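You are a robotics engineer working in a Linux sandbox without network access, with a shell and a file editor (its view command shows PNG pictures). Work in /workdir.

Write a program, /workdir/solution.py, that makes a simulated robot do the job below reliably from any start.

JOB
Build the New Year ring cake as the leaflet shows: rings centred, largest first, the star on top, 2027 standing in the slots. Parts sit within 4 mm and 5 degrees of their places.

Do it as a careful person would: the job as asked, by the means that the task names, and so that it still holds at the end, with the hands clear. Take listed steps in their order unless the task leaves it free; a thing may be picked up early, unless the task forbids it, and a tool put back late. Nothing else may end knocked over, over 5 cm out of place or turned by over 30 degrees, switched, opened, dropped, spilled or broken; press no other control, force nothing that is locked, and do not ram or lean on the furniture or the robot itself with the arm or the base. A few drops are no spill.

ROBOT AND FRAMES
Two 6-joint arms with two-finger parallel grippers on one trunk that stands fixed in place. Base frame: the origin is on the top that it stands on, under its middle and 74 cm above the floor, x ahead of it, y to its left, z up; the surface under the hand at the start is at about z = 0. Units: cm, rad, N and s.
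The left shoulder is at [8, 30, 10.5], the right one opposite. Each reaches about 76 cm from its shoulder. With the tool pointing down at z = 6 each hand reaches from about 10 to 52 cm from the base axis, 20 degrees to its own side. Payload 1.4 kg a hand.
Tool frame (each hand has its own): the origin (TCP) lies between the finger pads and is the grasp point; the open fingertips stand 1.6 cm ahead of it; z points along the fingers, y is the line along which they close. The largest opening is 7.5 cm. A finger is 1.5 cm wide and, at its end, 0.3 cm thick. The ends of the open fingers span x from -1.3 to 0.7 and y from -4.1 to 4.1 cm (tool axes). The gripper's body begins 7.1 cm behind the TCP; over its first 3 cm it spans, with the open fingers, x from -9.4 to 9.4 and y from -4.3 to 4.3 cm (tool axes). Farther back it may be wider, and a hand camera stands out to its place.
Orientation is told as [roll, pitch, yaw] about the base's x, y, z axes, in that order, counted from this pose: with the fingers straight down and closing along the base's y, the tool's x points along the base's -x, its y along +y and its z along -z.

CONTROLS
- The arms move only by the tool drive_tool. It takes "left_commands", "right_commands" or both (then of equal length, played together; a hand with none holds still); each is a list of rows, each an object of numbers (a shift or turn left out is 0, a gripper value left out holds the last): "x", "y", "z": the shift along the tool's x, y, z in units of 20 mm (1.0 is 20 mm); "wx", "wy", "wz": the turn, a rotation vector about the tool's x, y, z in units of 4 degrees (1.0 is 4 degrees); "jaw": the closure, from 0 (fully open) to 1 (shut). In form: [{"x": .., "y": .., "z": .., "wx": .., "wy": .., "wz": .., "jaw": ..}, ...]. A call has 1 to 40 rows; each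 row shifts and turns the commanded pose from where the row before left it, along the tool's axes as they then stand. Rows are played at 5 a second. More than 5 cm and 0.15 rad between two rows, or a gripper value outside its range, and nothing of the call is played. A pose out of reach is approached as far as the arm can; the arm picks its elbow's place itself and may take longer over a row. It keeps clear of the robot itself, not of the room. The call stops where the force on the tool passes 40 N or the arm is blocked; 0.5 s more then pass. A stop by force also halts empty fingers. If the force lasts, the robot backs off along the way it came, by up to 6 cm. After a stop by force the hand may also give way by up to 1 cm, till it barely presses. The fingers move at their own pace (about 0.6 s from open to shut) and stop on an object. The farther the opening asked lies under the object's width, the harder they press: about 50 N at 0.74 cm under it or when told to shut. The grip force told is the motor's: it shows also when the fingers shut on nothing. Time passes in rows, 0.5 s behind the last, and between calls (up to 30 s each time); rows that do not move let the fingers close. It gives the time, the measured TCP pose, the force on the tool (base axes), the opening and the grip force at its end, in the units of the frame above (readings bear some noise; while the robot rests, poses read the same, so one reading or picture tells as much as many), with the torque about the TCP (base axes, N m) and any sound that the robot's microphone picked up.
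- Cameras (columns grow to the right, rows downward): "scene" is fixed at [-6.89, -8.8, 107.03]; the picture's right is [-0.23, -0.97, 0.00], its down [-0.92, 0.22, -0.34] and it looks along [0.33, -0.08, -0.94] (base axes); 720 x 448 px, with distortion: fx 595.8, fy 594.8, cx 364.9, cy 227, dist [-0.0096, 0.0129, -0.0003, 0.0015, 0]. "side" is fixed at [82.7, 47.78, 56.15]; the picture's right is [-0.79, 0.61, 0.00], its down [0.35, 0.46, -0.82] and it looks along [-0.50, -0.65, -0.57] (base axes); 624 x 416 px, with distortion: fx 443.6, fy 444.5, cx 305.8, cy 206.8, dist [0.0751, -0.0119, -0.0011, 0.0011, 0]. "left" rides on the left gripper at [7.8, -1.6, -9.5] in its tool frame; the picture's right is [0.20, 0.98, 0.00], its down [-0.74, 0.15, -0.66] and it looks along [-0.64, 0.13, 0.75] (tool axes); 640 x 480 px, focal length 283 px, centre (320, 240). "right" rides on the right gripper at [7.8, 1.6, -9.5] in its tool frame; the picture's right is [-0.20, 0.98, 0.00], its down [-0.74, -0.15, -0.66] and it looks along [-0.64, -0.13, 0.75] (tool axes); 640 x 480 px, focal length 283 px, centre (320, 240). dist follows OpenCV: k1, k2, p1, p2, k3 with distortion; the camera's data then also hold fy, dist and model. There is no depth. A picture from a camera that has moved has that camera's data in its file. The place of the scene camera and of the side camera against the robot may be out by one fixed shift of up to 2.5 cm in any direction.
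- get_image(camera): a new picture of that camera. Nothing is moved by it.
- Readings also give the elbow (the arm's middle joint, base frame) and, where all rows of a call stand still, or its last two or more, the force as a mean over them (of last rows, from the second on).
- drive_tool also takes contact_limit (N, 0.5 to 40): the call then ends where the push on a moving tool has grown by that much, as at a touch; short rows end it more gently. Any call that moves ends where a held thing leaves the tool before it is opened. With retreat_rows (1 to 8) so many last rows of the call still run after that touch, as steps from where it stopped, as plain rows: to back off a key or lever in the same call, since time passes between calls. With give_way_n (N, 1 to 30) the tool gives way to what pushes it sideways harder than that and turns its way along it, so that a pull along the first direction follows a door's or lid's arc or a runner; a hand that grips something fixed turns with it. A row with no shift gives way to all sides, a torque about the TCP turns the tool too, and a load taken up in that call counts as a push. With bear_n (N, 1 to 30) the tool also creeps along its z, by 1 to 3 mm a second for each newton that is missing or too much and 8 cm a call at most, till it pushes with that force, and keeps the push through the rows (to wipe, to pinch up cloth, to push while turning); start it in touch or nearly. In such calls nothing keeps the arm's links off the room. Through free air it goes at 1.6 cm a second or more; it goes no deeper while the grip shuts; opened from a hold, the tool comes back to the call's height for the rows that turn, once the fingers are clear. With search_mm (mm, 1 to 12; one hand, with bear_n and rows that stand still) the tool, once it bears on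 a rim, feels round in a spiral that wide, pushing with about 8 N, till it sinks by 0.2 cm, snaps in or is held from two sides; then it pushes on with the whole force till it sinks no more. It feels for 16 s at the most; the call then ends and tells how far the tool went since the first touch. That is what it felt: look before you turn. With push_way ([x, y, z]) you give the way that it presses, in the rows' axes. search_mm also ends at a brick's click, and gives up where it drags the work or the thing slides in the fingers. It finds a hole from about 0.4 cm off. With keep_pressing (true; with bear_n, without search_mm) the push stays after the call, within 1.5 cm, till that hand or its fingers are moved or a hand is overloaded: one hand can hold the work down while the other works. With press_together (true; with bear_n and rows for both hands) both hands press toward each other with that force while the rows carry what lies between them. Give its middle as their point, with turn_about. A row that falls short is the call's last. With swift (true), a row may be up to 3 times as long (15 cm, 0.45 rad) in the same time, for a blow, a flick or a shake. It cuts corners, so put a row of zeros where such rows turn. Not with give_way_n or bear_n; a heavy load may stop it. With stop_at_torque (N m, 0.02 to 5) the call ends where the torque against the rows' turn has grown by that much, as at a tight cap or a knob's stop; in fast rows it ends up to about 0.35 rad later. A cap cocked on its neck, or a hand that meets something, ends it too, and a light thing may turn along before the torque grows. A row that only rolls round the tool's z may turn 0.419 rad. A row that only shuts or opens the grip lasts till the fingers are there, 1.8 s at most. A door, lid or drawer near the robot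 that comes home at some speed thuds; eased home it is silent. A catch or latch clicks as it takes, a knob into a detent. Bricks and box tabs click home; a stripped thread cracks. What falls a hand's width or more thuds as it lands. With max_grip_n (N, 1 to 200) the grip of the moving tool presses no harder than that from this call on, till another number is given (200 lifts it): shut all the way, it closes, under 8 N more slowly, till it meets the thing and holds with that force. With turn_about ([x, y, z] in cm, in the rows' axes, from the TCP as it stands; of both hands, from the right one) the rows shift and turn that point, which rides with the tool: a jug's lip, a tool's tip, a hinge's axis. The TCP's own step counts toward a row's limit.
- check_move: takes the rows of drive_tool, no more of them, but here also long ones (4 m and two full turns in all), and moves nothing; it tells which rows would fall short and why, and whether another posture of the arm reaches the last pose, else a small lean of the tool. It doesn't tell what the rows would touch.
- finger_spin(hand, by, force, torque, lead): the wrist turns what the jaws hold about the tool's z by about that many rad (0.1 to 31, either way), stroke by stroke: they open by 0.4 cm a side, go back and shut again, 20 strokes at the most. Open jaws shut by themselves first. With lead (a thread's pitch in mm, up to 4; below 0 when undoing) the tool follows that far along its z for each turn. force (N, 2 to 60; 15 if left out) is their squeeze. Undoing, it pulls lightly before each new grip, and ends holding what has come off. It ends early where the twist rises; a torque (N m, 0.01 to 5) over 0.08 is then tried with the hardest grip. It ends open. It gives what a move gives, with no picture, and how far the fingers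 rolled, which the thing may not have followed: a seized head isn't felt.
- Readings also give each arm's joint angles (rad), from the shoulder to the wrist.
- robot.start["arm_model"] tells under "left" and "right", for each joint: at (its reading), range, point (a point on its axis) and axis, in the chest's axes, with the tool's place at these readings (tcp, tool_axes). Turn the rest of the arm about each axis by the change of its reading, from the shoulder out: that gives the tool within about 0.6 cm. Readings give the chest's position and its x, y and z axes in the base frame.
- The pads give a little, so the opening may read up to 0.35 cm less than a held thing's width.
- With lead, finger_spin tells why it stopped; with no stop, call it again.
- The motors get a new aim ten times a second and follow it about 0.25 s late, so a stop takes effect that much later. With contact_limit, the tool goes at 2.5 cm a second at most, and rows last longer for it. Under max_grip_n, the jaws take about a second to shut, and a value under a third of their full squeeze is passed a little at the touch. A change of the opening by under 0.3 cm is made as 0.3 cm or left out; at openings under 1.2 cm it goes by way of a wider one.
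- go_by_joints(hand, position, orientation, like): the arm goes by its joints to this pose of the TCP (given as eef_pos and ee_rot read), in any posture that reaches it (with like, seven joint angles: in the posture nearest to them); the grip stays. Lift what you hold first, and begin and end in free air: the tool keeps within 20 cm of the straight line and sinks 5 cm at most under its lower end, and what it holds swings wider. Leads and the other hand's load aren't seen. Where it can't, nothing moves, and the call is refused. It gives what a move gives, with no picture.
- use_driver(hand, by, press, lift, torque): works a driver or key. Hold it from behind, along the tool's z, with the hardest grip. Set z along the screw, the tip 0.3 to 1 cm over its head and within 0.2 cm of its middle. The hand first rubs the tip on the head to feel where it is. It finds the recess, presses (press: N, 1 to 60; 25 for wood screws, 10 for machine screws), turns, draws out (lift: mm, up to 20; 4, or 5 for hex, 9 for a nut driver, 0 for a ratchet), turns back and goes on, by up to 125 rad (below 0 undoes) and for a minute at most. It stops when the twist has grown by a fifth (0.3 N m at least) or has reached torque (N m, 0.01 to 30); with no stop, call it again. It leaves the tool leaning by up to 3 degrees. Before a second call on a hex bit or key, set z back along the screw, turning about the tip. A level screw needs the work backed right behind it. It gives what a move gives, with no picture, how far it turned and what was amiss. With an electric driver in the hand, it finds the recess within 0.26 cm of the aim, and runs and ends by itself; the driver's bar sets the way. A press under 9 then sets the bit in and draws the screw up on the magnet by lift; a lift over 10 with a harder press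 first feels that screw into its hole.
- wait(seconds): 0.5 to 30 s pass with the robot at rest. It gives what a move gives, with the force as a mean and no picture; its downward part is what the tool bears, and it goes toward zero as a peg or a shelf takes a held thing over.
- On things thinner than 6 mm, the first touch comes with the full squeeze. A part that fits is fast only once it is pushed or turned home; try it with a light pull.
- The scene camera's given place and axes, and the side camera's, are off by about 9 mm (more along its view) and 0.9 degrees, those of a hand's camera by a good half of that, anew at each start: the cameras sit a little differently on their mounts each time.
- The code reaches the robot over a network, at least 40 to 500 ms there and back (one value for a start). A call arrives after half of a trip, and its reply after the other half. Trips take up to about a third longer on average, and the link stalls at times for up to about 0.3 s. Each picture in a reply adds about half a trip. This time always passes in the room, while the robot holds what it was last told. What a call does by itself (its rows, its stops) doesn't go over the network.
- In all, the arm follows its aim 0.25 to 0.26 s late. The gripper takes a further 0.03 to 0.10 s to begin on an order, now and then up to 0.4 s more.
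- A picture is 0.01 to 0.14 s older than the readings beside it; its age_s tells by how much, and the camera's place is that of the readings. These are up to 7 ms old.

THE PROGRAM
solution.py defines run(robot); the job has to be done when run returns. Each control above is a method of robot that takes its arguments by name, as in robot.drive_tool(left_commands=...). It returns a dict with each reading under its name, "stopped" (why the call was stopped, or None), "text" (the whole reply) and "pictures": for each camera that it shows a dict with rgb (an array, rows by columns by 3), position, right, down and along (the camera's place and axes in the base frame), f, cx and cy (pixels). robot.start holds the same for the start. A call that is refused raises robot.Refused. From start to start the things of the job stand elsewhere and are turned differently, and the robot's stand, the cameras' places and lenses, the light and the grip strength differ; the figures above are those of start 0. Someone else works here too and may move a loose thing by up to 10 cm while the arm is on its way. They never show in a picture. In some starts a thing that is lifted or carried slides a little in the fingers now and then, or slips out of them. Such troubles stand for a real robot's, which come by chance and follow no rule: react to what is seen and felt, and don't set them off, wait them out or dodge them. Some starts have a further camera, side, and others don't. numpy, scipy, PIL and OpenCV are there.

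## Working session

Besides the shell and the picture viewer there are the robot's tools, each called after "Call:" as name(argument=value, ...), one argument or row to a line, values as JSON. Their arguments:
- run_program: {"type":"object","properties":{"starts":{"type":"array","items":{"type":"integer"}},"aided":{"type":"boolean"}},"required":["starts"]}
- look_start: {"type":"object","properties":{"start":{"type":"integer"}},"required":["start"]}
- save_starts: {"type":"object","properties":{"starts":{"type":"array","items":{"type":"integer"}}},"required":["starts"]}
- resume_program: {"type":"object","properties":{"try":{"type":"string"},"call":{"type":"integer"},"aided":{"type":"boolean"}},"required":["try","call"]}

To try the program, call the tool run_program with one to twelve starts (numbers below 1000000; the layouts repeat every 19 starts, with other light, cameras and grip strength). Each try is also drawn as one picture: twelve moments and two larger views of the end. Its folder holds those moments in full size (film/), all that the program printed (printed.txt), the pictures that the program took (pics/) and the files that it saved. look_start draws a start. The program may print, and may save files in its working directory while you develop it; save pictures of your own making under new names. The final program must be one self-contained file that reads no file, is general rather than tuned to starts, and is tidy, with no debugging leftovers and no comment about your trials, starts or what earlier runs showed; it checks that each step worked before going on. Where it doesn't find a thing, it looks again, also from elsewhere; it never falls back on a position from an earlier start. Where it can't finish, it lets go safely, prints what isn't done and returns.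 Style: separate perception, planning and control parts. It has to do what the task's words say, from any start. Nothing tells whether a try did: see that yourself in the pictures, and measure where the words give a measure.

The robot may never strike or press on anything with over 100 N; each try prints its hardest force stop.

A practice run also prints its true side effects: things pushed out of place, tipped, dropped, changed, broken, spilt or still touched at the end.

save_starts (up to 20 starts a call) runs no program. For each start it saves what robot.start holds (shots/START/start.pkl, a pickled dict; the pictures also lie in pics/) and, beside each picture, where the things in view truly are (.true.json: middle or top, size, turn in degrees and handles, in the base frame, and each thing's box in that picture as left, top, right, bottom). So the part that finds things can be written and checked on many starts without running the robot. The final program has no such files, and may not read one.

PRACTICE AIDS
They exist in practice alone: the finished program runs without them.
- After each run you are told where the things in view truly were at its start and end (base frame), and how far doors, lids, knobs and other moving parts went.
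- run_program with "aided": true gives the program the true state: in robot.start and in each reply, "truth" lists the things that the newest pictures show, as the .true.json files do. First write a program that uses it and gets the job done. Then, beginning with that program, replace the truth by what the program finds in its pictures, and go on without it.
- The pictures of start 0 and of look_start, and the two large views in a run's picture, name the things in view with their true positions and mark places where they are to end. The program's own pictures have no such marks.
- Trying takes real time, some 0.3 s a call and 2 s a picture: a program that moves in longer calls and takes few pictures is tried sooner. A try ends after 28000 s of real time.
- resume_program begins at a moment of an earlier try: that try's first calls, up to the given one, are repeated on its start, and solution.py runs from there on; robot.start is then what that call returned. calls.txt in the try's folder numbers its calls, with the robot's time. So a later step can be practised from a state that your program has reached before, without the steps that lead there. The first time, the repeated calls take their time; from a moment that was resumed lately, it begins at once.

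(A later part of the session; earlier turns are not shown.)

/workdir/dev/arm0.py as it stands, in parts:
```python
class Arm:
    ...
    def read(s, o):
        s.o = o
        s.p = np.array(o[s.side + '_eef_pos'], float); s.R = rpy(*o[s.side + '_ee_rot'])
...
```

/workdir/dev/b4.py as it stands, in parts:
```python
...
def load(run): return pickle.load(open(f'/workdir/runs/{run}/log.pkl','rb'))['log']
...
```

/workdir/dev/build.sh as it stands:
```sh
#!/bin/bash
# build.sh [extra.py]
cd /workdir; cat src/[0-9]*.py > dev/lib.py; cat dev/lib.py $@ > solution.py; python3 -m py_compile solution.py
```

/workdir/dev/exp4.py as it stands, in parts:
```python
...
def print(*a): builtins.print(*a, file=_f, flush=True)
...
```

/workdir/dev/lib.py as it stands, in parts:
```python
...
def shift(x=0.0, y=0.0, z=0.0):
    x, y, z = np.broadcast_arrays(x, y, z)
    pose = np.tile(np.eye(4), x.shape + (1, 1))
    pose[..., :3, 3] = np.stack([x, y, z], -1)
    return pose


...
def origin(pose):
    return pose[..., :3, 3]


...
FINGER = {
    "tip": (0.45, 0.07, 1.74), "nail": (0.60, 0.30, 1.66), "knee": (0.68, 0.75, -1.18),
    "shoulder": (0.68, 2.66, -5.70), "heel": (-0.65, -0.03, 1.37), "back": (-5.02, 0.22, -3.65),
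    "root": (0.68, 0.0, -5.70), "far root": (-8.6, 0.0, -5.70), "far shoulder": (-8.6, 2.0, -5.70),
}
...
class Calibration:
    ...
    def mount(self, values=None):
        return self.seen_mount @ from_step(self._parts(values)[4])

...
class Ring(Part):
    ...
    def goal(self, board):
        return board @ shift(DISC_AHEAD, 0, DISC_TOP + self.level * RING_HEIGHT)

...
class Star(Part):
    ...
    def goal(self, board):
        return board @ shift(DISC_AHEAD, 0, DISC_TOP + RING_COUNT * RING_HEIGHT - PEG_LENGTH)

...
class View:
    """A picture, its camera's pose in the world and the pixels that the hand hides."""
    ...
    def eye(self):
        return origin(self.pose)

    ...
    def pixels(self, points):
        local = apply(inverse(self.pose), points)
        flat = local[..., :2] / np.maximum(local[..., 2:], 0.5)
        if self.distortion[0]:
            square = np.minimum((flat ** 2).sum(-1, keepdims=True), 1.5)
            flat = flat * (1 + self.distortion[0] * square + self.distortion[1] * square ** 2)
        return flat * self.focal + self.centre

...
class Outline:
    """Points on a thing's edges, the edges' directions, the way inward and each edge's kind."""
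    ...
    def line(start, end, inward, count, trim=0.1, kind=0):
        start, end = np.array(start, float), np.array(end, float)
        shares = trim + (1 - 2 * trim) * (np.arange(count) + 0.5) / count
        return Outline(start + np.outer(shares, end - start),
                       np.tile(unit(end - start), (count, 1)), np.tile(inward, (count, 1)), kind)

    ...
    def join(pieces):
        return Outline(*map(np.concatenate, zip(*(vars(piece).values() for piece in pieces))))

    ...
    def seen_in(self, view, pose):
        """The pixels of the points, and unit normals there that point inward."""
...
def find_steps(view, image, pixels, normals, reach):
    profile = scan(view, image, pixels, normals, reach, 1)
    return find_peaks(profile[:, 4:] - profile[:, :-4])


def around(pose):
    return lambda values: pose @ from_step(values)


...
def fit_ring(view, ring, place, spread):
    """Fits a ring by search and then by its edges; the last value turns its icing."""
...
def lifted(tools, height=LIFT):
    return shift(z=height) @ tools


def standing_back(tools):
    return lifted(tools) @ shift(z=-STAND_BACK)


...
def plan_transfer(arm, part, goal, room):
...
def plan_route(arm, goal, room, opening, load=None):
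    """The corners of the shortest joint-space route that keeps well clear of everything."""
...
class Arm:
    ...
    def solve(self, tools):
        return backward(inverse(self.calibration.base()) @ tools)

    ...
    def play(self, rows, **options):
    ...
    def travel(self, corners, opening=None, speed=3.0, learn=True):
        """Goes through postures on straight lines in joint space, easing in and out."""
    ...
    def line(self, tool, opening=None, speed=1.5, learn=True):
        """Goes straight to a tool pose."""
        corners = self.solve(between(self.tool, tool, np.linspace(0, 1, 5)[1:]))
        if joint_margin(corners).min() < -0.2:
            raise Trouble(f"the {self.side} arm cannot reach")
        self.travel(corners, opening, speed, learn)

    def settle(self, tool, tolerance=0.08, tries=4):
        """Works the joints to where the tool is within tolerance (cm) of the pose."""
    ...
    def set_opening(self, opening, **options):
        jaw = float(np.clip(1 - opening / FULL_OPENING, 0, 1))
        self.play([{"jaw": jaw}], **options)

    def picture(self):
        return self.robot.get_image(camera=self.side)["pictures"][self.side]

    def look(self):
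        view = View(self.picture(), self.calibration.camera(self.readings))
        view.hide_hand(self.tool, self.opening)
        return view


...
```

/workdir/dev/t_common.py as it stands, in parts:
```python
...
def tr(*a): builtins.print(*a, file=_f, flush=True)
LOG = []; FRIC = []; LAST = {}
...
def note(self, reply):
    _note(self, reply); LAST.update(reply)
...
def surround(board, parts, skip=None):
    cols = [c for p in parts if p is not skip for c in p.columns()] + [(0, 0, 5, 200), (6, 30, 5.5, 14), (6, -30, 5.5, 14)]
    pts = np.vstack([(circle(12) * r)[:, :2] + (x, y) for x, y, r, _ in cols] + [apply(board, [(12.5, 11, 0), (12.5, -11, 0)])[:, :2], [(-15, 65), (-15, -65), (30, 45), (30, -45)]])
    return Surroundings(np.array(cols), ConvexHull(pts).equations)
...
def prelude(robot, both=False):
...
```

```bash
cd /workdir; cat > dev/t9.py <<'EOF'
import random
def goto_ring(a, board, parts, p):
    p.pose = shift(*LAST['truth'][p.i]['centre'][:2], .4)
    t = plan_transfer(a, p, p.goal(board), surround(board, parts, p)); G, A = t.grasp, t.start
    if not np.isfinite(t.cost): return None
    a.travel(plan_route(a, a.solve(standing_back(A @ G)), surround(board, parts), p.opening), opening=p.opening)
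    f = fit_ring(a.look(), p, around(A), [1, 1, .3, .02, .02]); A[:3, 3] = origin(f.pose); T = A @ G
    a.line(lifted(T, 2.0)); a.settle(lifted(T, 2.0), .15); a.line(T, learn=False); a.settle(T, .12, 2)
    return T
def main(robot):
    L, a, board, parts = prelude(robot)
    rnd = random.Random(int(abs(robot.start['right_eef_pos'][0]) * 100))
    for p in parts[:8]:
        T = goto_ring(a, board, parts, p)
        if T is None: continue
        for k in range(10):
            w0, w1 = rnd.choice((3.0, 2.2, 1.8)), rnd.choice((1.05, 1.1, 1.15, 1.19))
            a.set_opening(w0); t0 = LAST['time']; S = []; bad = False
            a.set_opening(w1); dt = LAST['time'] - t0
            for n in range(7):
                if n: a.note(robot.wait(seconds=0.5))
                S.append('%.2f/%-2.0f' % (a.opening, LAST['right_grip_force'])); bad |= LAST['right_grip_force'] > 25 or a.opening < w1 - .03 or LAST['right_grip_force'] < .7
            tr(p.level, w0, '%.2f' % w1, '%.1f' % dt, *S, 'BAD' * bad)
            if bad: break
        a.set_opening(3.0); a.line(lifted(T)); a.line(standing_back(T))
EOF
dev/build.sh dev/t_common.py dev/t9.py
```

```text
(no output)
```

Call:
run_program(
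  starts=[8],
  aided=true,
)

```text
start 8: the program crashed; ended at 177 s after 129 calls; force stops 0; side effects: rc ring0 broken; rc ring1 broken; rc ring2 broken; rc ring3 broken; picture: runs/015_start8/film.png
truly, at the start (base frame, cm): slate cake board middle [42.4, -21.4, 1.0], turned -88.0 degrees; almond ring middle [23.8, 13.2, 1.1], turned -88.0 degrees; almond ring middle [44.6, -55.4, 1.1], turned -88.0 degrees; almond ring middle [40.5, 2.4, 1.1], turned -88.0 degrees; almond ring middle [30.7, -43.5, 1.1], turned -88.0 degrees; almond ring middle [25.7, -58.4, 1.1], turned -88.0 degrees; almond ring middle [42.9, 17.3, 1.1], turned -88.0 degrees; almond ring middle [23.8, 13.2, 1.1], turned -88.0 degrees; almond ring middle [44.6, -55.4, 1.1], turned -88.0 degrees; almond ring middle [40.5, 2.4, 1.1], turned -88.0 degrees; almond ring middle [30.7, -43.5, 1.1], turned -88.0 degrees; chocolate star topper middle [20.7, -1.9, 3.9], turned -88.0 degrees; chocolate figure two middle [21.6, -17.9, 3.7], turned -100.0 degrees; chocolate figure zero middle [19.5, -29.7, 3.7], turned -100.0 degrees; chocolate figure two middle [20.5, -23.8, 3.7], turned -100.0 degrees; chocolate figure seven middle [22.7, -12.1, 3.7], turned -100.0 degrees
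truly, at the end (base frame, cm): slate cake board middle [42.4, -21.4, 1.0], turned -88.0 degrees; almond ring middle [23.8, 13.4, 1.2], turned -87.0 degrees; almond ring middle [44.8, -55.7, 1.1], turned -86.0 degrees; almond ring middle [40.6, 2.7, 1.1], turned -87.0 degrees; almond ring middle [30.8, -43.4, 1.1], turned -88.0 degrees; almond ring middle [25.7, -58.4, 1.1], turned -88.0 degrees; almond ring middle [43.0, 17.3, 1.1], turned -88.0 degrees; almond ring middle [23.1, 14.4, 1.1], turned -87.0 degrees; almond ring middle [45.2, -54.6, 1.1], turned -91.0 degrees; almond ring middle [40.5, 3.7, 1.1], turned -87.0 degrees; almond ring middle [31.1, -42.7, 1.1], turned -87.0 degrees; chocolate star topper middle [20.7, -1.9, 3.9], turned -88.0 degrees; chocolate figure two middle [21.6, -17.9, 3.7], turned -100.0 degrees; chocolate figure zero middle [19.5, -29.7, 3.7], turned -100.0 degrees; chocolate figure two middle [20.5, -23.8, 3.7], turned -100.0 degrees; chocolate figure seven middle [22.7, -12.1, 3.7], turned -100.0 degrees
Traceback (most recent call last):
  File "solution.py", line 1171, in run
    try: main(robot)
         ~~~~^^^^^^^
  File "solution.py", line 1200, in main
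    a.set_opening(w1); dt = LAST['time'] - t0
    ~~~~~~~~~~~~~^^^^
  File "solution.py", line 1102, in set_opening
    self.play([{"jaw": jaw}], **options)
    ~~~~~~~~~^^^^^^^^^^^^^^^^^^^^^^^^^^^
  File "solution.py", line 1040, in play
    raise Trouble(f"the {self.side} arm was stopped: {reply['stopped']}")
<run_path>.Trouble: the right arm was stopped: stopped in row 1 (right hand): the held thing left the tool; the commanded pose is now the measured one
```

```bash
cd /workdir; cat runs/015*/trace.txt
```

```text
cal 0.9680851063829787 [ 7.63  1.84 -9.41] [0.99, 0.84, 0.92, 0.95, 0.93, 0.9, 0.83, 0.99, 1.0] [0.32 0.11] [-0.26  0.18  1.03  0.8   0.13 -1.  ]
0 3.0 1.15 1.6 1.26/13 1.23/9  1.20/8  1.20/8  1.20/8  1.20/8  1.20/8  
0 2.2 1.15 1.0 1.34/16 1.23/11 1.15/2  1.18/3  1.18/4  1.18/4  1.18/4  
0 3.0 1.15 1.1 1.26/12 1.04/50 0.81/49 1.15/0  1.15/1  1.15/1  1.15/0  BAD
1 3.0 1.15 1.0 1.34/16 1.23/10 1.12/48 0.84/50 1.15/2  1.15/1  1.15/1  BAD
2 1.8 1.19 1.0 1.29/6  1.23/4  1.20/3  1.20/4  1.20/3  1.20/3  1.20/3  
2 3.0 1.15 1.0 1.26/8  1.20/5  1.18/4  1.18/4  1.18/4  1.18/4  1.18/3  
2 2.2 1.15 1.2 1.20/10 1.54/5  1.18/1  1.18/0  1.18/0  1.18/0  1.18/0  BAD
3 3.0 1.10 1.0 1.23/12 1.15/7  1.12/6  1.12/6  1.12/6  1.12/6  1.12/6  
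3 2.2 1.05 1.0 1.23/14 1.12/9  1.12/8  1.09/7  1.09/8  1.09/8  1.09/8  
```

```bash
cd /workdir; cat > solution.py <<'EOF'
import time
def run(robot):
    f = open('trace.txt', 'w')
    def tr(*a): print(*a, file=f, flush=True)
    r = robot.check_move(right_commands=[{'z': 0.0}]); tr('check', list(r.keys()), r['text'])
    r = robot.get_image(camera='right'); tr('img', list(r.keys()), r['text'], [k for k in r['pictures']['right']])
    def S(r): return '%.2f:%.2f/%.0f' % (r['time'] - t0, r['right_gripper_width'], r['right_grip_force'])
    r = robot.wait(seconds=.5)
    for lim, seq in ((200, (3.0, 2.9, 2.8, 2.6, 2.0, 1.9, 1.75, 1.3, 1.22, 1.1, 1.0, .9, .7, .5, .3, 0)), (5, (3.0, 1.5, 1.4, 1.3, 1.1, 3.0, 1.1, 3.0, 0))):
        for w in seq:
            t0 = r['time']; r = robot.drive_tool(right_commands=[{'jaw': 1 - w / 7.5}], max_grip_n=lim); out = [S(r)]
            for k in range(3): r = robot.wait(seconds=.5); out.append(S(r))
            tr(lim, w, *out)
    for lim in (200, 12, 7, 3):
      for k in range(4):
        r = robot.drive_tool(right_commands=[{'jaw': 0}], max_grip_n=200); r = robot.wait(seconds=.5); t0 = r['time']
        r = robot.drive_tool(right_commands=[{'jaw': 1, 'z': 0.02}] + [{'z': 0.001}] * (k % 3), max_grip_n=lim); out = [S(r)]
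        for k in range(5): r = robot.wait(seconds=.5); out.append(S(r))
        tr('close', lim, *out)
EOF
```

```text
(no output)
```

Call:
run_program(
  starts=[8],
  aided=true,
)

```text
start 8: the program ran to its end; ended at 303 s after 231 calls; force stops 0; side effects: none; picture: runs/016_start8/film.png
truly, at the start (base frame, cm): slate cake board middle [42.4, -21.4, 1.0], turned -88.0 degrees; almond ring middle [23.8, 13.2, 1.1], turned -88.0 degrees; almond ring middle [44.6, -55.4, 1.1], turned -88.0 degrees; almond ring middle [40.5, 2.4, 1.1], turned -88.0 degrees; almond ring middle [30.7, -43.5, 1.1], turned -88.0 degrees; almond ring middle [25.7, -58.4, 1.1], turned -88.0 degrees; almond ring middle [42.9, 17.3, 1.1], turned -88.0 degrees; almond ring middle [23.8, 13.2, 1.1], turned -88.0 degrees; almond ring middle [44.6, -55.4, 1.1], turned -88.0 degrees; almond ring middle [40.5, 2.4, 1.1], turned -88.0 degrees; almond ring middle [30.7, -43.5, 1.1], turned -88.0 degrees; chocolate star topper middle [20.7, -1.9, 3.9], turned -88.0 degrees; chocolate figure two middle [21.6, -17.9, 3.7], turned -100.0 degrees; chocolate figure zero middle [19.5, -29.7, 3.7], turned -100.0 degrees; chocolate figure two middle [20.5, -23.8, 3.7], turned -100.0 degrees; chocolate figure seven middle [22.7, -12.1, 3.7], turned -100.0 degrees
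truly, at the end (base frame, cm): slate cake board middle [42.4, -21.4, 1.0], turned -88.0 degrees; almond ring middle [23.8, 13.2, 1.1], turned -88.0 degrees; almond ring middle [44.6, -55.4, 1.1], turned -88.0 degrees; almond ring middle [40.5, 2.4, 1.1], turned -88.0 degrees; almond ring middle [30.7, -43.5, 1.1], turned -88.0 degrees; almond ring middle [25.7, -58.4, 1.1], turned -88.0 degrees; almond ring middle [42.9, 17.3, 1.1], turned -88.0 degrees; almond ring middle [23.8, 13.2, 1.1], turned -88.0 degrees; almond ring middle [44.6, -55.4, 1.1], turned -88.0 degrees; almond ring middle [40.5, 2.4, 1.1], turned -88.0 degrees; almond ring middle [30.7, -43.5, 1.1], turned -88.0 degrees; chocolate star topper middle [20.7, -1.9, 3.9], turned -88.0 degrees; chocolate figure two middle [21.6, -17.9, 3.7], turned -100.0 degrees; chocolate figure zero middle [19.5, -29.7, 3.7], turned -100.0 degrees; chocolate figure two middle [20.5, -23.8, 3.7], turned -100.0 degrees; chocolate figure seven middle [22.7, -12.1, 3.7], turned -100.0 degrees
```

```bash
cd /workdir; cat runs/016*/trace.txt
```

```text
check ['stopped', 'text', 'every row is in reach', 'truth', 'pictures'] every row is in reach
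img ['stopped', 'text', 'taken', 'truth', 'pictures'] taken ['position', 'right', 'down', 'along', 'f', 'cx', 'cy', 'age_s', 'rgb']
200 3.0 1.10:2.97/0 2.20:2.97/0 3.30:2.97/0 4.40:2.97/0
200 2.9 0.70:2.97/0 1.80:2.97/0 2.90:2.97/0 3.90:2.97/0
200 2.8 0.80:2.97/0 1.90:2.97/0 3.00:2.97/0 4.00:2.97/0
200 2.6 1.30:2.55/0 2.40:2.55/0 3.50:2.55/0 4.50:2.55/0
200 2.0 0.80:1.96/0 1.90:1.96/0 2.90:1.96/0 4.00:1.96/0
200 1.9 0.80:1.96/0 1.90:1.96/0 2.90:1.96/0 4.00:1.96/0
200 1.75 0.80:1.65/0 1.80:1.65/0 2.90:1.65/0 4.00:1.65/0
200 1.3 1.30:1.26/0 2.30:1.26/0 3.40:1.26/0 4.50:1.26/0
200 1.22 0.80:1.26/0 1.80:1.26/0 2.90:1.26/0 4.00:1.26/0
200 1.1 1.30:1.15/0 2.30:1.15/0 3.40:1.15/0 4.50:1.15/0
200 1.0 1.30:1.04/0 2.30:1.04/0 3.40:1.04/0 4.40:1.04/0
200 0.9 0.80:1.04/0 1.90:1.04/0 3.00:1.04/0 4.00:1.04/0
200 0.7 1.30:0.76/0 2.40:0.76/0 3.50:0.76/0 4.50:0.76/0
200 0.5 1.30:0.53/0 2.40:0.53/0 3.50:0.53/0 4.50:0.53/0
200 0.3 1.30:0.28/0 2.40:0.28/0 3.50:0.28/0 4.50:0.28/0
200 0 1.30:0.00/38 2.40:0.00/39 3.50:0.00/38 4.50:0.00/38
5 3.0 1.20:3.00/0 2.30:3.00/0 3.30:3.00/0 4.40:3.00/0
5 1.5 1.60:1.40/0 2.70:1.40/0 3.70:1.40/0 4.80:1.40/0
5 1.4 0.80:1.40/0 1.90:1.40/0 2.90:1.40/0 4.00:1.40/0
5 1.3 0.80:1.40/0 1.80:1.40/0 2.90:1.40/0 4.00:1.40/0
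5 1.1 1.30:1.09/0 2.30:1.09/0 3.40:1.09/0 4.50:1.09/0
5 3.0 1.00:3.00/0 2.00:3.00/0 3.10:3.00/0 4.20:3.00/0
5 1.1 1.80:1.23/0 2.80:1.51/0 3.90:1.18/0 5.00:1.18/0
5 3.0 0.90:2.97/0 2.00:2.97/0 3.10:2.97/0 4.10:2.97/0
5 0 2.40:0.00/16 3.50:0.00/16 4.60:0.00/16 5.60:0.00/16
close 200 1.20:0.00/36 2.20:0.00/36 3.30:0.00/36 4.40:0.00/36 5.40:0.00/36 6.50:0.00/36
close 200 1.50:0.00/34 2.60:0.00/34 3.70:0.00/35 4.70:0.00/35 5.80:0.00/34 6.90:0.00/35
close 200 1.80:0.00/39 2.90:0.00/39 3.90:0.00/38 5.00:0.00/38 6.10:0.00/39 7.10:0.00/38
close 200 1.20:0.00/38 2.30:0.00/38 3.30:0.00/38 4.40:0.00/38 5.50:0.00/38 6.50:0.00/38
close 12 5.20:0.00/0 6.20:0.00/0 7.30:0.00/0 8.40:0.00/0 9.40:0.00/0 10.50:0.00/0
close 12 5.40:0.00/0 6.50:0.00/0 7.60:0.00/0 8.60:0.00/0 9.70:0.00/0 10.80:0.00/0
close 12 5.60:0.03/0 6.70:0.03/0 7.70:0.03/0 8.80:0.03/0 9.90:0.03/0 10.90:0.03/0
close 12 5.40:0.00/0 6.40:0.00/0 7.50:0.00/0 8.60:0.00/0 9.60:0.00/0 10.70:0.00/0
close 7 5.20:0.06/0 6.20:0.06/0 7.30:0.06/0 8.40:0.06/0 9.40:0.06/0 10.50:0.06/0
close 7 5.60:0.00/12 6.70:0.00/12 7.80:0.00/12 8.80:0.00/12 9.90:0.00/12 11.00:0.00/12
close 7 5.60:0.00/0 6.70:0.00/0 7.70:0.00/0 8.80:0.00/0 9.90:0.00/0 10.90:0.00/0
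close 7 5.20:0.00/0 6.20:0.00/0 7.30:0.00/0 8.40:0.00/0 9.50:0.00/0 10.50:0.00/0
close 3 5.30:0.00/20 6.40:0.00/20 7.50:0.00/20 8.60:0.00/20 9.60:0.00/20 10.70:0.00/20
close 3 5.60:0.00/0 6.70:0.00/0 7.80:0.00/0 8.80:0.00/0 9.90:0.00/0 11.00:0.00/0
close 3 5.60:0.00/0 6.70:0.00/0 7.70:0.00/0 8.80:0.00/0 9.90:0.00/0 11.00:0.00/0
close 3 5.40:0.00/0 6.40:0.00/0 7.50:0.00/0 8.60:0.00/0 9.70:0.00/0 10.70:0.00/0
```

```bash
cd /workdir; python3 - <<'EOF'
s=open('dev/t9.py').read()
s=s[:s.index('def main')]+'''
def main(robot):
    L, a, board, parts = prelude(robot)
    for p, modes in zip(parts[:6], [[(0, 6), (0, 6)], [(0, 7.9), (1.15, 200)], [(0, 5), (0, 5)], [(1.15, 200), (1.1, 200)], [(0, 9), (0, 4)], [(0.8, 6), (0.8, 6)]]):
        T = goto_ring(a, board, parts, p)
        if T is None: continue
        for w, lim in modes:
            t0 = LAST['time']
            try: a.set_opening(w, max_grip_n=lim)
            except Trouble as e: tr(e)
            t1 = LAST['time']; first = (a.opening, LAST['right_grip_force'])
            pics = [a.picture() for k in range(26)]
            a.note(robot.drive_tool(right_commands=[{'z': 0.0}])); t2 = LAST['time']
            LOG.append(dict(tag='burst', w=w, lim=lim, first=first, last=(a.opening, LAST['right_grip_force']), t=(t0, t1, t2), pics=pics, mount=a.calibration.mount()))
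            tr(p.level, w, lim, t1 - t0, t2 - t1, first, LOG[-1]['last'])
            a.set_opening(3.0, max_grip_n=200); a.note(robot.wait(seconds=2))
        a.line(lifted(T)); a.line(standing_back(T))
'''
open('dev/t10.py','w').write(s)
EOF
dev/build.sh dev/t_common.py dev/t10.py
```

```text
(no output)
```

Call:
run_program(
  starts=[8],
  aided=true,
)

```text
start 8: the program ran to its end; ended at 254 s after 446 calls; force stops 0; side effects: rc ring1 broken; picture: runs/017_start8/film.png
truly, at the start (base frame, cm): slate cake board middle [42.4, -21.4, 1.0], turned -88.0 degrees; almond ring middle [23.8, 13.2, 1.1], turned -88.0 degrees; almond ring middle [44.6, -55.4, 1.1], turned -88.0 degrees; almond ring middle [40.5, 2.4, 1.1], turned -88.0 degrees; almond ring middle [30.7, -43.5, 1.1], turned -88.0 degrees; almond ring middle [25.7, -58.4, 1.1], turned -88.0 degrees; almond ring middle [42.9, 17.3, 1.1], turned -88.0 degrees; almond ring middle [23.8, 13.2, 1.1], turned -88.0 degrees; almond ring middle [44.6, -55.4, 1.1], turned -88.0 degrees; almond ring middle [40.5, 2.4, 1.1], turned -88.0 degrees; almond ring middle [30.7, -43.5, 1.1], turned -88.0 degrees; chocolate star topper middle [20.7, -1.9, 3.9], turned -88.0 degrees; chocolate figure two middle [21.6, -17.9, 3.7], turned -100.0 degrees; chocolate figure zero middle [19.5, -29.7, 3.7], turned -100.0 degrees; chocolate figure two middle [20.5, -23.8, 3.7], turned -100.0 degrees; chocolate figure seven middle [22.7, -12.1, 3.7], turned -100.0 degrees
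truly, at the end (base frame, cm): slate cake board middle [42.4, -21.4, 1.0], turned -88.0 degrees; almond ring middle [23.8, 13.6, 1.1], turned -86.0 degrees; almond ring middle [44.6, -56.0, 1.1], turned -84.0 degrees; almond ring middle [40.6, 2.6, 1.1], turned -87.0 degrees; almond ring middle [30.8, -43.4, 1.1], turned -87.0 degrees; almond ring middle [26.0, -58.6, 1.1], turned -84.0 degrees; almond ring middle [43.1, 17.9, 1.1], turned -84.0 degrees; almond ring middle [23.8, 13.3, 1.1], turned -88.0 degrees; almond ring middle [45.4, -54.6, 1.1], turned -90.0 degrees; almond ring middle [40.5, 2.4, 1.1], turned -88.0 degrees; almond ring middle [30.7, -43.5, 1.1], turned -88.0 degrees; chocolate star topper middle [20.7, -1.8, 3.9], turned -88.0 degrees; chocolate figure two middle [21.6, -17.9, 3.7], turned -100.0 degrees; chocolate figure zero middle [19.5, -29.7, 3.7], turned -100.0 degrees; chocolate figure two middle [20.5, -23.8, 3.7], turned -100.0 degrees; chocolate figure seven middle [22.7, -12.1, 3.7], turned -100.0 degrees
```

```bash
cd /workdir; cat runs/017*/trace.txt; sed -n 30,45p runs/017*/calls.txt
```

```text
cal 0.9680851063829787 [ 7.64  1.83 -9.41] [0.99, 0.85, 0.9, 0.95, 0.93, 0.91, 0.86, 0.99, 0.98] [0.3 0.1] [-0.23  0.3   0.51  0.76  0.13 -0.93]
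0 0 6 2.5 3.700000000000003 (1.4, 3.3) (1.4, 2.1)
0 0 6 2.3000000000000043 3.6999999999999886 (1.4, 3.0) (1.37, 1.6)
1 0 7.9 1.7000000000000028 3.799999999999997 (1.4, 7.5) (1.23, 6.3)
1 1.15 200 1.0 3.4000000000000057 (1.34, 16.4) (0.87, 49.5)
2 0 5 1.8000000000000114 3.6999999999999886 (1.32, 5.0) (1.18, 2.6)
2 0 5 2.0 3.700000000000017 (1.29, 5.1) (1.12, 5.5)
3 1.15 200 1.0 3.700000000000017 (1.29, 8.0) (1.2, 3.7)
3 1.1 200 1.0 3.6999999999999886 (1.26, 12.3) (1.12, 6.0)
4 0 9 2.0 3.799999999999983 (1.37, 7.7) (1.23, 6.0)
4 0 4 1.8000000000000114 3.6999999999999886 (1.48, 2.4) (1.34, 2.4)
5 0.8 6 2.4000000000000057 3.8000000000000114 (1.37, 2.1) (1.37, 2.1)
5 0.8 6 1.799999999999983 3.6000000000000227 (1.46, 4.0) (1.32, 3.7)
30 50.9 s drive_tool
31 51.8 s drive_tool
32 53.4 s drive_tool
33 55.9 s drive_tool
34 56.0 s get_image
35 56.1 s get_image
36 56.2 s get_image
37 56.3 s get_image
38 56.4 s get_image
39 56.5 s get_image
40 56.7 s get_image
41 56.8 s get_image
42 56.9 s get_image
43 57.0 s get_image
44 57.1 s get_image
45 57.2 s get_image
```

```bash
cd /workdir; cat > dev/c1.py <<'EOF'
import sys, pickle, glob; sys.path.insert(0,'dev')
from lib import *
np.set_printoptions(precision=2, suppress=True, linewidth=220)
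D=pickle.load(open(glob.glob('runs/%s*/log.pkl'%sys.argv[1])[0],'rb'))
for e in D['log']:
    if e['tag']!='burst': continue
    W=[]
    for pic in e['pics']:
        v=View(pic,e['mount']); res=[]
        for sign in (-1,1):
            ends=(np.array([FINGER['knee'],FINGER['shoulder']])+(0,.65,0))*(1,sign,1)
            o=Outline.line(*ends,np.array((0,sign,0.)),30,.15)
            px,n=o.seen_in(v,np.eye(4))
            off,size=find_steps(v,v.brightness,px,n,12)
            sc=((v.pixels(o.points+(0,sign*.1,0))-px)*n).sum(1)/.1
            res.append(np.median(off/sc))
        W.append(1.3+sum(res))
    W=np.array(W); W+=e['last'][0]-W[-1]
    print(e['w'],e['lim'],'%.1f'%(e['t'][1]-e['t'][0]),e['first'],e['last'],'\n  ',' '.join('%3d'%round(100*w) for w in W))
EOF
python3 dev/c1.py 017
```

```text
0 6 2.5 (1.4, 3.3) (1.4, 2.1) 
   142 141 141 141 141 141 141 141 141 141 141 141 140 140 140 140 140 140 140 140 140 140 140 140 140 140
0 6 2.3 (1.4, 3.0) (1.37, 1.6) 
   139 139 139 138 138 138 138 138 138 138 138 138 138 137 137 137 137 137 137 137 137 137 137 137 137 137
0 7.9 1.7 (1.4, 7.5) (1.23, 6.3) 
   138 137 137 136 135 135 134 134 133 133 133 133 132 132 132 130 125 124 125 124 124 124 123 123 123 123
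1.15 200 1.0 (1.34, 16.4) (0.87, 49.5) 
   121 119 118 115 113 112 111 110 109 109 108 107 103 101  95 108 197 113 112 109 108 103 100  98  92  87
0 5 1.8 (1.32, 5.0) (1.18, 2.6) 
   130 129 128 128 127 126 126 126 125 125 125 125 122 117 117 117 117 117 117 118 118 118 118 118 118 118
0 5 2.0 (1.29, 5.1) (1.12, 5.5) 
   129 128 128 127 126 126 125 125 125 125 125 124 123 120 118 112 112 112 110 111 111 111 112 112 112 112
1.15 200 1.0 (1.29, 8.0) (1.2, 3.7) 
   129 127 126 125 124 124 123 123 122 122 122 121 121 121 121 121 121 120 120 120 120 120 120 120 120 120
1.1 200 1.0 (1.26, 12.3) (1.12, 6.0) 
   126 124 122 121 120 118 116 116 115 114 114 114 113 113 113 113 112 112 112 112 112 112 112 112 112 112
0 9 2.0 (1.37, 7.7) (1.23, 6.0) 
   137 136 134 133 133 132 132 131 131 131 131 128 124 122 123 123 123 123 123 123 123 123 123 123 123 123
0 4 1.8 (1.48, 2.4) (1.34, 2.4) 
   147 147 147 146 139 137 138 134 134 135 135 135 135 135 134 134 134 134 134 134 134 134 134 134 134 134
0.8 6 2.4 (1.37, 2.1) (1.37, 2.1) 
   137 137 137 137 137 137 137 137 137 137 137 137 137 137 137 137 137 137 137 137 137 137 137 137 137 137
0.8 6 1.8 (1.46, 4.0) (1.32, 3.7) 
   146 146 145 145 144 144 141 136 135 135 132 132 132 132 132 132 132 132 132 132 132 132 132 132 132 132
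```

```bash
cd /workdir; python3 - <<'EOF'
s=open('dev/t9.py').read()
s=s[:s.index('def main')]+'''
def main(robot):
    L, a, board, parts = prelude(robot)
    rnd = random.Random(int(abs(robot.start['right_eef_pos'][0]) * 100))
    for p in parts[:5]:
        T = goto_ring(a, board, parts, p)
        if T is None: continue
        for k in range(7):
            w, lim = rnd.choice(((1.15, 200), (1.1, 200), (1.1, 200), (1.05, 200), (0, 7.9), (0, 6)))
            t0 = LAST['time']; S = []; bad = False
            try:
                a.set_opening(w, max_grip_n=lim); dt = LAST['time'] - t0
                for n in range(6):
                    if n: a.play([{'z': 0.0}], max_grip_n=1)
                    S.append('%.2f/%-2.0f' % (a.opening, LAST['right_grip_force'])); bad |= LAST['right_grip_force'] > 25 or LAST['right_grip_force'] < .7
            except Trouble as e: S.append('TROUBLE'); bad = True
            tr(p.level, '%.2f %3d' % (w, lim), '%.1f' % dt, *S, 'BAD' * bad)
            a.set_opening(3.0, max_grip_n=200); a.note(robot.wait(seconds=.5))
            if bad: break
        a.line(lifted(T)); a.line(standing_back(T))
'''
open('dev/t11.py','w').write(s)
EOF
dev/build.sh dev/t_common.py dev/t11.py
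```

```text
(no output)
```

Call:
run_program(
  starts=[8,5],
  aided=true,
)

```text
start 8: the program ran to its end; ended at 298 s after 256 calls; force stops 0; side effects: rc ring2 broken; rc ring3 broken; picture: runs/018_start8/film.png
truly, at the start (base frame, cm): slate cake board middle [42.4, -21.4, 1.0], turned -88.0 degrees; almond ring middle [23.8, 13.2, 1.1], turned -88.0 degrees; almond ring middle [44.6, -55.4, 1.1], turned -88.0 degrees; almond ring middle [40.5, 2.4, 1.1], turned -88.0 degrees; almond ring middle [30.7, -43.5, 1.1], turned -88.0 degrees; almond ring middle [25.7, -58.4, 1.1], turned -88.0 degrees; almond ring middle [42.9, 17.3, 1.1], turned -88.0 degrees; almond ring middle [23.8, 13.2, 1.1], turned -88.0 degrees; almond ring middle [44.6, -55.4, 1.1], turned -88.0 degrees; almond ring middle [40.5, 2.4, 1.1], turned -88.0 degrees; almond ring middle [30.7, -43.5, 1.1], turned -88.0 degrees; chocolate star topper middle [20.7, -1.9, 3.9], turned -88.0 degrees; chocolate figure two middle [21.6, -17.9, 3.7], turned -100.0 degrees; chocolate figure zero middle [19.5, -29.7, 3.7], turned -100.0 degrees; chocolate figure two middle [20.5, -23.8, 3.7], turned -100.0 degrees; chocolate figure seven middle [22.7, -12.1, 3.7], turned -100.0 degrees
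truly, at the end (base frame, cm): slate cake board middle [42.4, -21.4, 1.0], turned -88.0 degrees; almond ring middle [24.3, 13.8, 1.1], turned -84.0 degrees; almond ring middle [44.5, -55.6, 1.1], turned -88.0 degrees; almond ring middle [40.5, 2.7, 1.1], turned -86.0 degrees; almond ring middle [30.5, -43.8, 1.1], turned -88.0 degrees; almond ring middle [25.9, -58.6, 1.1], turned -86.0 degrees; almond ring middle [42.9, 17.3, 1.1], turned -88.0 degrees; almond ring middle [23.5, 13.6, 1.1], turned -89.0 degrees; almond ring middle [44.6, -55.4, 1.1], turned -88.0 degrees; almond ring middle [40.4, 3.8, 1.1], turned -87.0 degrees; almond ring middle [31.1, -42.6, 1.1], turned -84.0 degrees; chocolate star topper middle [20.6, -1.8, 3.9], turned -88.0 degrees; chocolate figure two middle [21.6, -17.9, 3.7], turned -100.0 degrees; chocolate figure zero middle [19.5, -29.7, 3.7], turned -100.0 degrees; chocolate figure two middle [20.5, -23.8, 3.7], turned -100.0 degrees; chocolate figure seven middle [22.7, -12.1, 3.7], turned -100.0 degrees

start 5: the program ran to its end; ended at 389 s after 336 calls; force stops 0; side effects: none; picture: runs/018_start5/film.png
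truly, at the start (base frame, cm): slate cake board middle [41.5, -21.0, 1.0], turned -90.0 degrees; almond ring middle [29.1, 12.5, 1.1], turned -88.0 degrees; almond ring middle [41.9, -58.0, 1.1], turned -96.0 degrees; almond ring middle [45.8, 1.5, 1.1], turned -88.0 degrees; almond ring middle [29.8, -44.1, 1.1], turned -96.0 degrees; almond ring middle [22.8, -58.2, 1.1], turned -96.0 degrees; almond ring middle [48.3, 16.4, 1.1], turned -88.0 degrees; almond ring middle [29.1, 12.5, 1.1], turned -88.0 degrees; almond ring middle [41.9, -58.0, 1.1], turned -96.0 degrees; almond ring middle [45.8, 1.5, 1.1], turned -88.0 degrees; almond ring middle [29.8, -44.1, 1.1], turned -96.0 degrees; chocolate star topper middle [25.9, -2.6, 3.9], turned -88.0 degrees; chocolate figure two middle [21.8, -18.6, 3.7], turned -86.0 degrees; chocolate figure zero middle [22.5, -30.6, 3.7], turned -86.0 degrees; chocolate figure two middle [22.1, -24.5, 3.7], turned -86.0 degrees; chocolate figure seven middle [21.4, -12.7, 3.7], turned -86.0 degrees
truly, at the end (base frame, cm): slate cake board middle [41.5, -21.0, 1.0], turned -90.0 degrees; almond ring middle [29.2, 12.7, 1.1], turned -87.0 degrees; almond ring middle [41.8, -57.8, 1.1], turned -98.0 degrees; almond ring middle [45.5, 1.6, 1.1], turned -90.0 degrees; almond ring middle [29.6, -44.1, 1.1], turned -97.0 degrees; almond ring middle [22.7, -58.2, 1.1], turned -95.0 degrees; almond ring middle [48.3, 16.4, 1.1], turned -88.0 degrees; almond ring middle [29.0, 12.7, 1.1], turned -88.0 degrees; almond ring middle [41.9, -58.0, 1.1], turned -96.0 degrees; almond ring middle [45.6, 1.9, 1.1], turned -88.0 degrees; almond ring middle [29.8, -44.1, 1.1], turned -96.0 degrees; chocolate star topper middle [25.9, -2.7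, 3.9], turned -88.0 degrees; chocolate figure two middle [21.8, -18.6, 3.7], turned -86.0 degrees; chocolate figure zero middle [22.5, -30.6, 3.7], turned -86.0 degrees; chocolate figure two middle [22.1, -24.5, 3.7], turned -86.0 degrees; chocolate figure seven middle [21.4, -12.7, 3.7], turned -86.0 degrees
```

```bash
cd /workdir; cat runs/018*/trace.txt
```

```text
cal 0.9893617021276596 [ 8.15  1.03 -9.5 ] [1.0, 0.85, 0.93, 0.91, 0.98, 0.88, 1.0, 0.87, 0.93] [0.35 0.27] [ 0.03  0.01  0.26  0.61  0.47 -3.2 ]
0 1.15 200 1.0 1.38/15 1.32/4  1.30/5  1.30/4  1.30/4  1.30/4  
0 1.05 200 1.0 1.35/19 1.27/4  1.27/5  1.27/5  1.27/5  1.27/5  
0 0.00   7 1.8 1.46/5  1.43/4  1.40/2  1.40/2  1.40/2  1.40/2  
0 1.05 200 1.0 1.32/18 1.27/5  1.27/6  1.27/5  1.27/6  1.27/5  
0 1.10 200 1.1 1.32/16 1.27/4  1.27/5  1.27/5  1.27/5  1.27/5  
0 1.15 200 1.0 1.38/15 1.30/4  1.30/4  1.30/4  1.30/4  1.30/3  
0 1.05 200 1.1 1.32/18 1.27/5  1.27/5  1.27/5  1.27/5  1.27/5  
1 1.15 200 1.0 1.32/10 1.27/4  1.27/3  1.24/3  1.24/3  1.24/4  
1 1.10 200 1.0 1.27/14 1.22/4  1.22/4  1.22/4  1.22/4  1.22/4  
1 1.15 200 1.0 1.30/11 1.24/4  1.24/4  1.24/4  1.24/4  1.24/3  
1 1.10 200 1.0 1.27/14 1.22/4  1.22/4  1.22/4  1.22/4  1.22/4  
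1 0.00   7 2.5 1.32/4  1.30/4  1.30/3  1.30/3  1.30/3  1.27/2  
1 0.00   7 2.5 1.32/4  1.32/3  1.32/3  1.32/3  1.32/3  1.32/3  
1 1.10 200 1.0 1.32/14 1.24/4  1.24/4  1.24/4  1.24/4  1.24/4  
2 1.05 200 1.1 1.27/13 1.19/5  1.19/5  1.22/4  1.22/5  1.22/5  
2 1.10 200 1.1 1.27/14 1.22/3  1.22/4  1.22/4  1.22/4  1.22/4  
2 1.10 200 1.0 1.30/14 1.22/4  1.22/4  1.22/4  1.22/4  1.22/4  
2 0.00   7 2.5 1.32/4  1.32/3  1.30/3  1.30/3  1.30/2  1.30/2  
2 1.15 200 1.0 1.32/13 1.24/4  1.24/4  1.24/4  1.24/4  1.24/4  
2 1.10 200 1.0 1.30/14 1.19/3  1.19/3  1.22/4  1.22/4  1.22/3  
2 0.00   6 2.5 1.30/3  1.27/3  1.27/3  1.27/2  1.27/3  1.27/3  
3 1.10 200 1.1 1.30/13 1.24/5  1.24/5  1.24/5  1.24/4  1.24/5  
3 1.05 200 1.0 1.27/20 1.19/6  1.22/5  1.22/6  1.22/6  1.22/6  
3 0.00   7 2.5 1.35/4  1.32/4  1.32/2  1.32/3  1.32/3  1.32/3  
3 1.15 200 1.0 1.35/13 1.27/4  1.27/4  1.27/4  1.27/4  1.27/3  
3 1.05 200 1.1 1.27/18 1.19/5  1.19/6  1.22/6  1.22/6  1.22/6  
3 0.00   6 2.5 1.35/3  1.35/2  1.35/2  1.35/3  1.35/3  1.35/2  
3 1.10 200 1.0 1.32/14 1.24/4  1.24/4  1.24/4  1.24/4  1.24/5  
4 0.00   7 2.0 1.27/8  1.22/3  1.22/4  1.22/3  1.22/3  1.22/4  
4 0.00   6 2.6 1.22/4  1.22/4  1.22/4  1.22/4  1.22/4  1.22/3  
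4 1.05 200 1.1 1.22/13 1.13/3  1.16/3  1.16/4  1.16/4  1.16/5  
4 0.00   6 2.5 1.24/3  1.24/2  1.24/2  1.24/3  1.24/2  1.24/3  
4 1.15 200 1.0 1.27/8  1.19/4  1.19/4  TROUBLE BAD
cal 0.9680851063829787 [ 7.64  1.84 -9.41] [0.99, 0.84, 0.91, 0.94, 0.93, 0.89, 0.86, 0.99, 0.98] [0.3  0.07] [-0.17  0.28  0.34  0.82  0.15 -0.9 ]
0 1.15 200 1.5 1.26/9  1.26/6  1.26/5  1.26/5  1.26/5  1.26/5  
0 0.00   7 2.3 1.37/7  1.34/3  1.34/4  1.34/4  1.34/4  1.34/3  
0 1.10 200 1.8 1.23/9  1.23/5  1.23/5  1.23/5  1.26/5  1.26/5  
0 1.10 200 1.7 1.23/9  1.23/5  1.23/5  1.26/5  1.26/5  1.26/5  
0 1.10 200 1.0 1.32/16 1.26/4  1.26/4  1.26/4  1.26/4  1.26/4  
0 1.10 200 1.0 1.29/16 1.26/4  1.26/4  1.26/4  1.26/4  1.26/4  
0 1.10 200 0.9 1.32/17 1.29/5  1.29/4  1.29/4  1.26/4  1.26/4  
1 1.10 200 1.0 1.32/20 1.29/5  1.29/5  1.29/5  1.29/5  1.29/5  
1 1.10 200 0.9 1.34/23 1.29/5  1.29/5  1.29/5  1.29/5  1.29/5  
1 0.00   7 2.3 1.40/7  1.37/4  1.37/3  1.37/4  1.37/3  1.37/3  
1 1.05 200 0.9 1.29/24 1.29/5  1.29/5  1.29/4  1.29/6  1.29/5  
1 1.15 200 1.2 1.29/17 1.29/5  1.29/5  1.29/5  1.29/5  1.29/5  
1 0.00   7 1.8 1.48/4  1.43/3  1.40/3  1.40/2  1.40/2  1.40/2  
1 1.10 200 0.9 1.32/23 1.32/5  1.32/5  1.29/5  1.29/5  1.29/4  
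2 1.10 200 0.9 1.26/12 TROUBLE BAD
3 1.10 200 1.0 1.23/10 1.18/4  1.18/4  1.18/4  1.18/4  1.18/4  
3 1.15 200 1.2 1.23/9  TROUBLE BAD
4 0.00   6 2.1 1.46/4  1.43/2  1.40/2  1.40/2  1.40/2  1.40/2  
4 1.10 200 1.0 1.29/20 1.26/5  1.26/5  1.26/5  1.26/5  1.26/5  
4 1.05 200 1.5 1.18/13 1.20/5  1.23/6  1.23/5  1.23/5  1.23/5  
4 1.15 200 1.0 1.29/16 1.26/4  1.26/5  1.26/5  1.26/4  1.26/4  
4 1.10 200 1.0 1.29/16 1.23/5  1.23/5  1.23/5  1.23/5  1.23/6  
4 1.05 200 1.0 1.26/19 1.23/5  1.23/5  1.23/5  1.23/5  1.23/4  
4 1.10 200 1.7 1.18/10 1.20/6  1.23/5  1.23/5  1.23/5  1.23/5  
```

```bash
cd /workdir; python3 - <<'EOF'
s=open('dev/t9.py').read()
s=s[:s.index('def main')]+'''
MODES = ((1.0, 200), (1.05, 200), (0, 12), (0.8, 15), (0.8, 10))
def main(robot):
    L, a, board, parts = prelude(robot)
    rnd = random.Random(int(abs(robot.start['right_eef_pos'][0]) * 100))
    for p in parts[:7]:
        T = goto_ring(a, board, parts, p)
        if T is None: continue
        for k in range(8):
            w, lim = rnd.choice(MODES); fz = rnd.choice((1, 3))
            t0 = LAST['time']; S = []; bad = False; dt = 0
            try:
                a.set_opening(w, max_grip_n=lim); dt = LAST['time'] - t0
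                for n in range(5):
                    if n: a.play([{'z': 0.0}], max_grip_n=fz)
                    S.append('%.2f/%-2.0f' % (a.opening, LAST['right_grip_force'])); bad |= LAST['right_grip_force'] > 35 or LAST['right_grip_force'] < .7
            except Trouble as e: S.append('TROUBLE'); bad = True
            tr('%.2f %3d f%d' % (w, lim, fz), 'r%d' % p.level, '%.1f' % dt, *S, 'BAD' * bad)
            a.set_opening(2.6, max_grip_n=200)
            if bad: break
        a.line(lifted(T)); a.line(standing_back(T))
    tr(LAST['truth'][p.i])
'''
open('dev/t12.py','w').write(s)
EOF
dev/build.sh dev/t_common.py dev/t12.py
```

```text
(no output)
```

Call:
run_program(
  starts=[8,17],
  aided=true,
)

```text
start 8: the program ran to its end; ended at 510 s after 434 calls; force stops 0; side effects: rc ring4 broken; rc ring5 broken; picture: runs/019_start8/film.png
truly, at the start (base frame, cm): slate cake board middle [42.4, -21.4, 1.0], turned -88.0 degrees; almond ring middle [23.8, 13.2, 1.1], turned -88.0 degrees; almond ring middle [44.6, -55.4, 1.1], turned -88.0 degrees; almond ring middle [40.5, 2.4, 1.1], turned -88.0 degrees; almond ring middle [30.7, -43.5, 1.1], turned -88.0 degrees; almond ring middle [25.7, -58.4, 1.1], turned -88.0 degrees; almond ring middle [42.9, 17.3, 1.1], turned -88.0 degrees; almond ring middle [23.8, 13.2, 1.1], turned -88.0 degrees; almond ring middle [44.6, -55.4, 1.1], turned -88.0 degrees; almond ring middle [40.5, 2.4, 1.1], turned -88.0 degrees; almond ring middle [30.7, -43.5, 1.1], turned -88.0 degrees; chocolate star topper middle [20.7, -1.9, 3.9], turned -88.0 degrees; chocolate figure two middle [21.6, -17.9, 3.7], turned -100.0 degrees; chocolate figure zero middle [19.5, -29.7, 3.7], turned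 -100.0 degrees; chocolate figure two middle [20.5, -23.8, 3.7], turned -100.0 degrees; chocolate figure seven middle [22.7, -12.1, 3.7], turned -100.0 degrees
truly, at the end (base frame, cm): slate cake board middle [42.4, -21.4, 1.0], turned -88.0 degrees; almond ring middle [23.5, 13.7, 1.1], turned -87.0 degrees; almond ring middle [45.1, -55.9, 1.1], turned -83.0 degrees; almond ring middle [40.2, 2.9, 1.1], turned -87.0 degrees; almond ring middle [30.8, -43.5, 1.1], turned -87.0 degrees; almond ring middle [26.0, -58.7, 1.1], turned -83.0 degrees; almond ring middle [42.2, 17.5, 1.1], turned -88.0 degrees; almond ring middle [23.7, 13.9, 1.1], turned -87.0 degrees; almond ring middle [44.7, -55.4, 1.1], turned -88.0 degrees; almond ring middle [40.1, 2.8, 1.1], turned -89.0 degrees; almond ring middle [30.7, -43.5, 1.1], turned -88.0 degrees; chocolate star topper middle [20.3, -1.7, 3.9], turned -88.0 degrees; chocolate figure two middle [21.6, -17.9, 3.7], turned -100.0 degrees; chocolate figure zero middle [19.5, -29.7, 3.7], turned -100.0 degrees; chocolate figure two middle [20.5, -23.8, 3.7], turned -100.0 degrees; chocolate figure seven middle [22.7, -12.1, 3.7], turned -100.0 degrees

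start 17: the program ran to its end; ended at 493 s after 393 calls; force stops 0; side effects: rc ring3 broken; rc ring5 broken; rc ring6 broken; picture: runs/019_start17/film.png
truly, at the start (base frame, cm): slate cake board middle [40.6, -20.5, 1.0], turned -91.0 degrees; almond ring middle [21.2, 13.0, 1.1], turned -89.0 degrees; almond ring middle [46.6, -58.6, 1.1], turned -94.0 degrees; almond ring middle [37.8, 1.9, 1.1], turned -89.0 degrees; almond ring middle [34.0, -45.2, 1.1], turned -94.0 degrees; almond ring middle [27.5, -59.5, 1.1], turned -94.0 degrees; almond ring middle [40.5, 16.7, 1.1], turned -89.0 degrees; almond ring middle [21.2, 13.0, 1.1], turned -89.0 degrees; almond ring middle [46.6, -58.6, 1.1], turned -94.0 degrees; almond ring middle [37.8, 1.9, 1.1], turned -89.0 degrees; almond ring middle [34.0, -45.2, 1.1], turned -94.0 degrees; chocolate star topper middle [17.8, -2.0, 3.9], turned -89.0 degrees; chocolate figure two middle [21.3, -17.4, 3.7], turned -84.0 degrees; chocolate figure zero middle [22.5, -29.4, 3.7], turned -84.0 degrees; chocolate figure two middle [21.9, -23.4, 3.7], turned -84.0 degrees; chocolate figure seven middle [20.7, -11.5, 3.7], turned -84.0 degrees
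truly, at the end (base frame, cm): slate cake board middle [40.6, -20.5, 1.0], turned -91.0 degrees; almond ring middle [21.0, 13.5, 1.1], turned -88.0 degrees; almond ring middle [46.6, -58.6, 1.1], turned -94.0 degrees; almond ring middle [37.6, 1.8, 1.1], turned -91.0 degrees; almond ring middle [34.2, -44.4, 1.1], turned -96.0 degrees; almond ring middle [27.4, -59.9, 1.1], turned -93.0 degrees; almond ring middle [40.5, 17.1, 1.1], turned -87.0 degrees; almond ring middle [20.6, 13.9, 1.1], turned -86.0 degrees; almond ring middle [46.6, -58.7, 1.1], turned -94.0 degrees; almond ring middle [37.5, 2.3, 1.1], turned -88.0 degrees; almond ring middle [33.9, -46.1, 1.1], turned -93.0 degrees; chocolate star topper middle [17.8, -1.9, 3.9], turned -89.0 degrees; chocolate figure two middle [21.3, -17.4, 3.7], turned -84.0 degrees; chocolate figure zero middle [22.5, -29.4, 3.7], turned -84.0 degrees; chocolate figure two middle [21.9, -23.4, 3.7], turned -84.0 degrees; chocolate figure seven middle [20.7, -11.5, 3.7], turned -84.0 degrees
```

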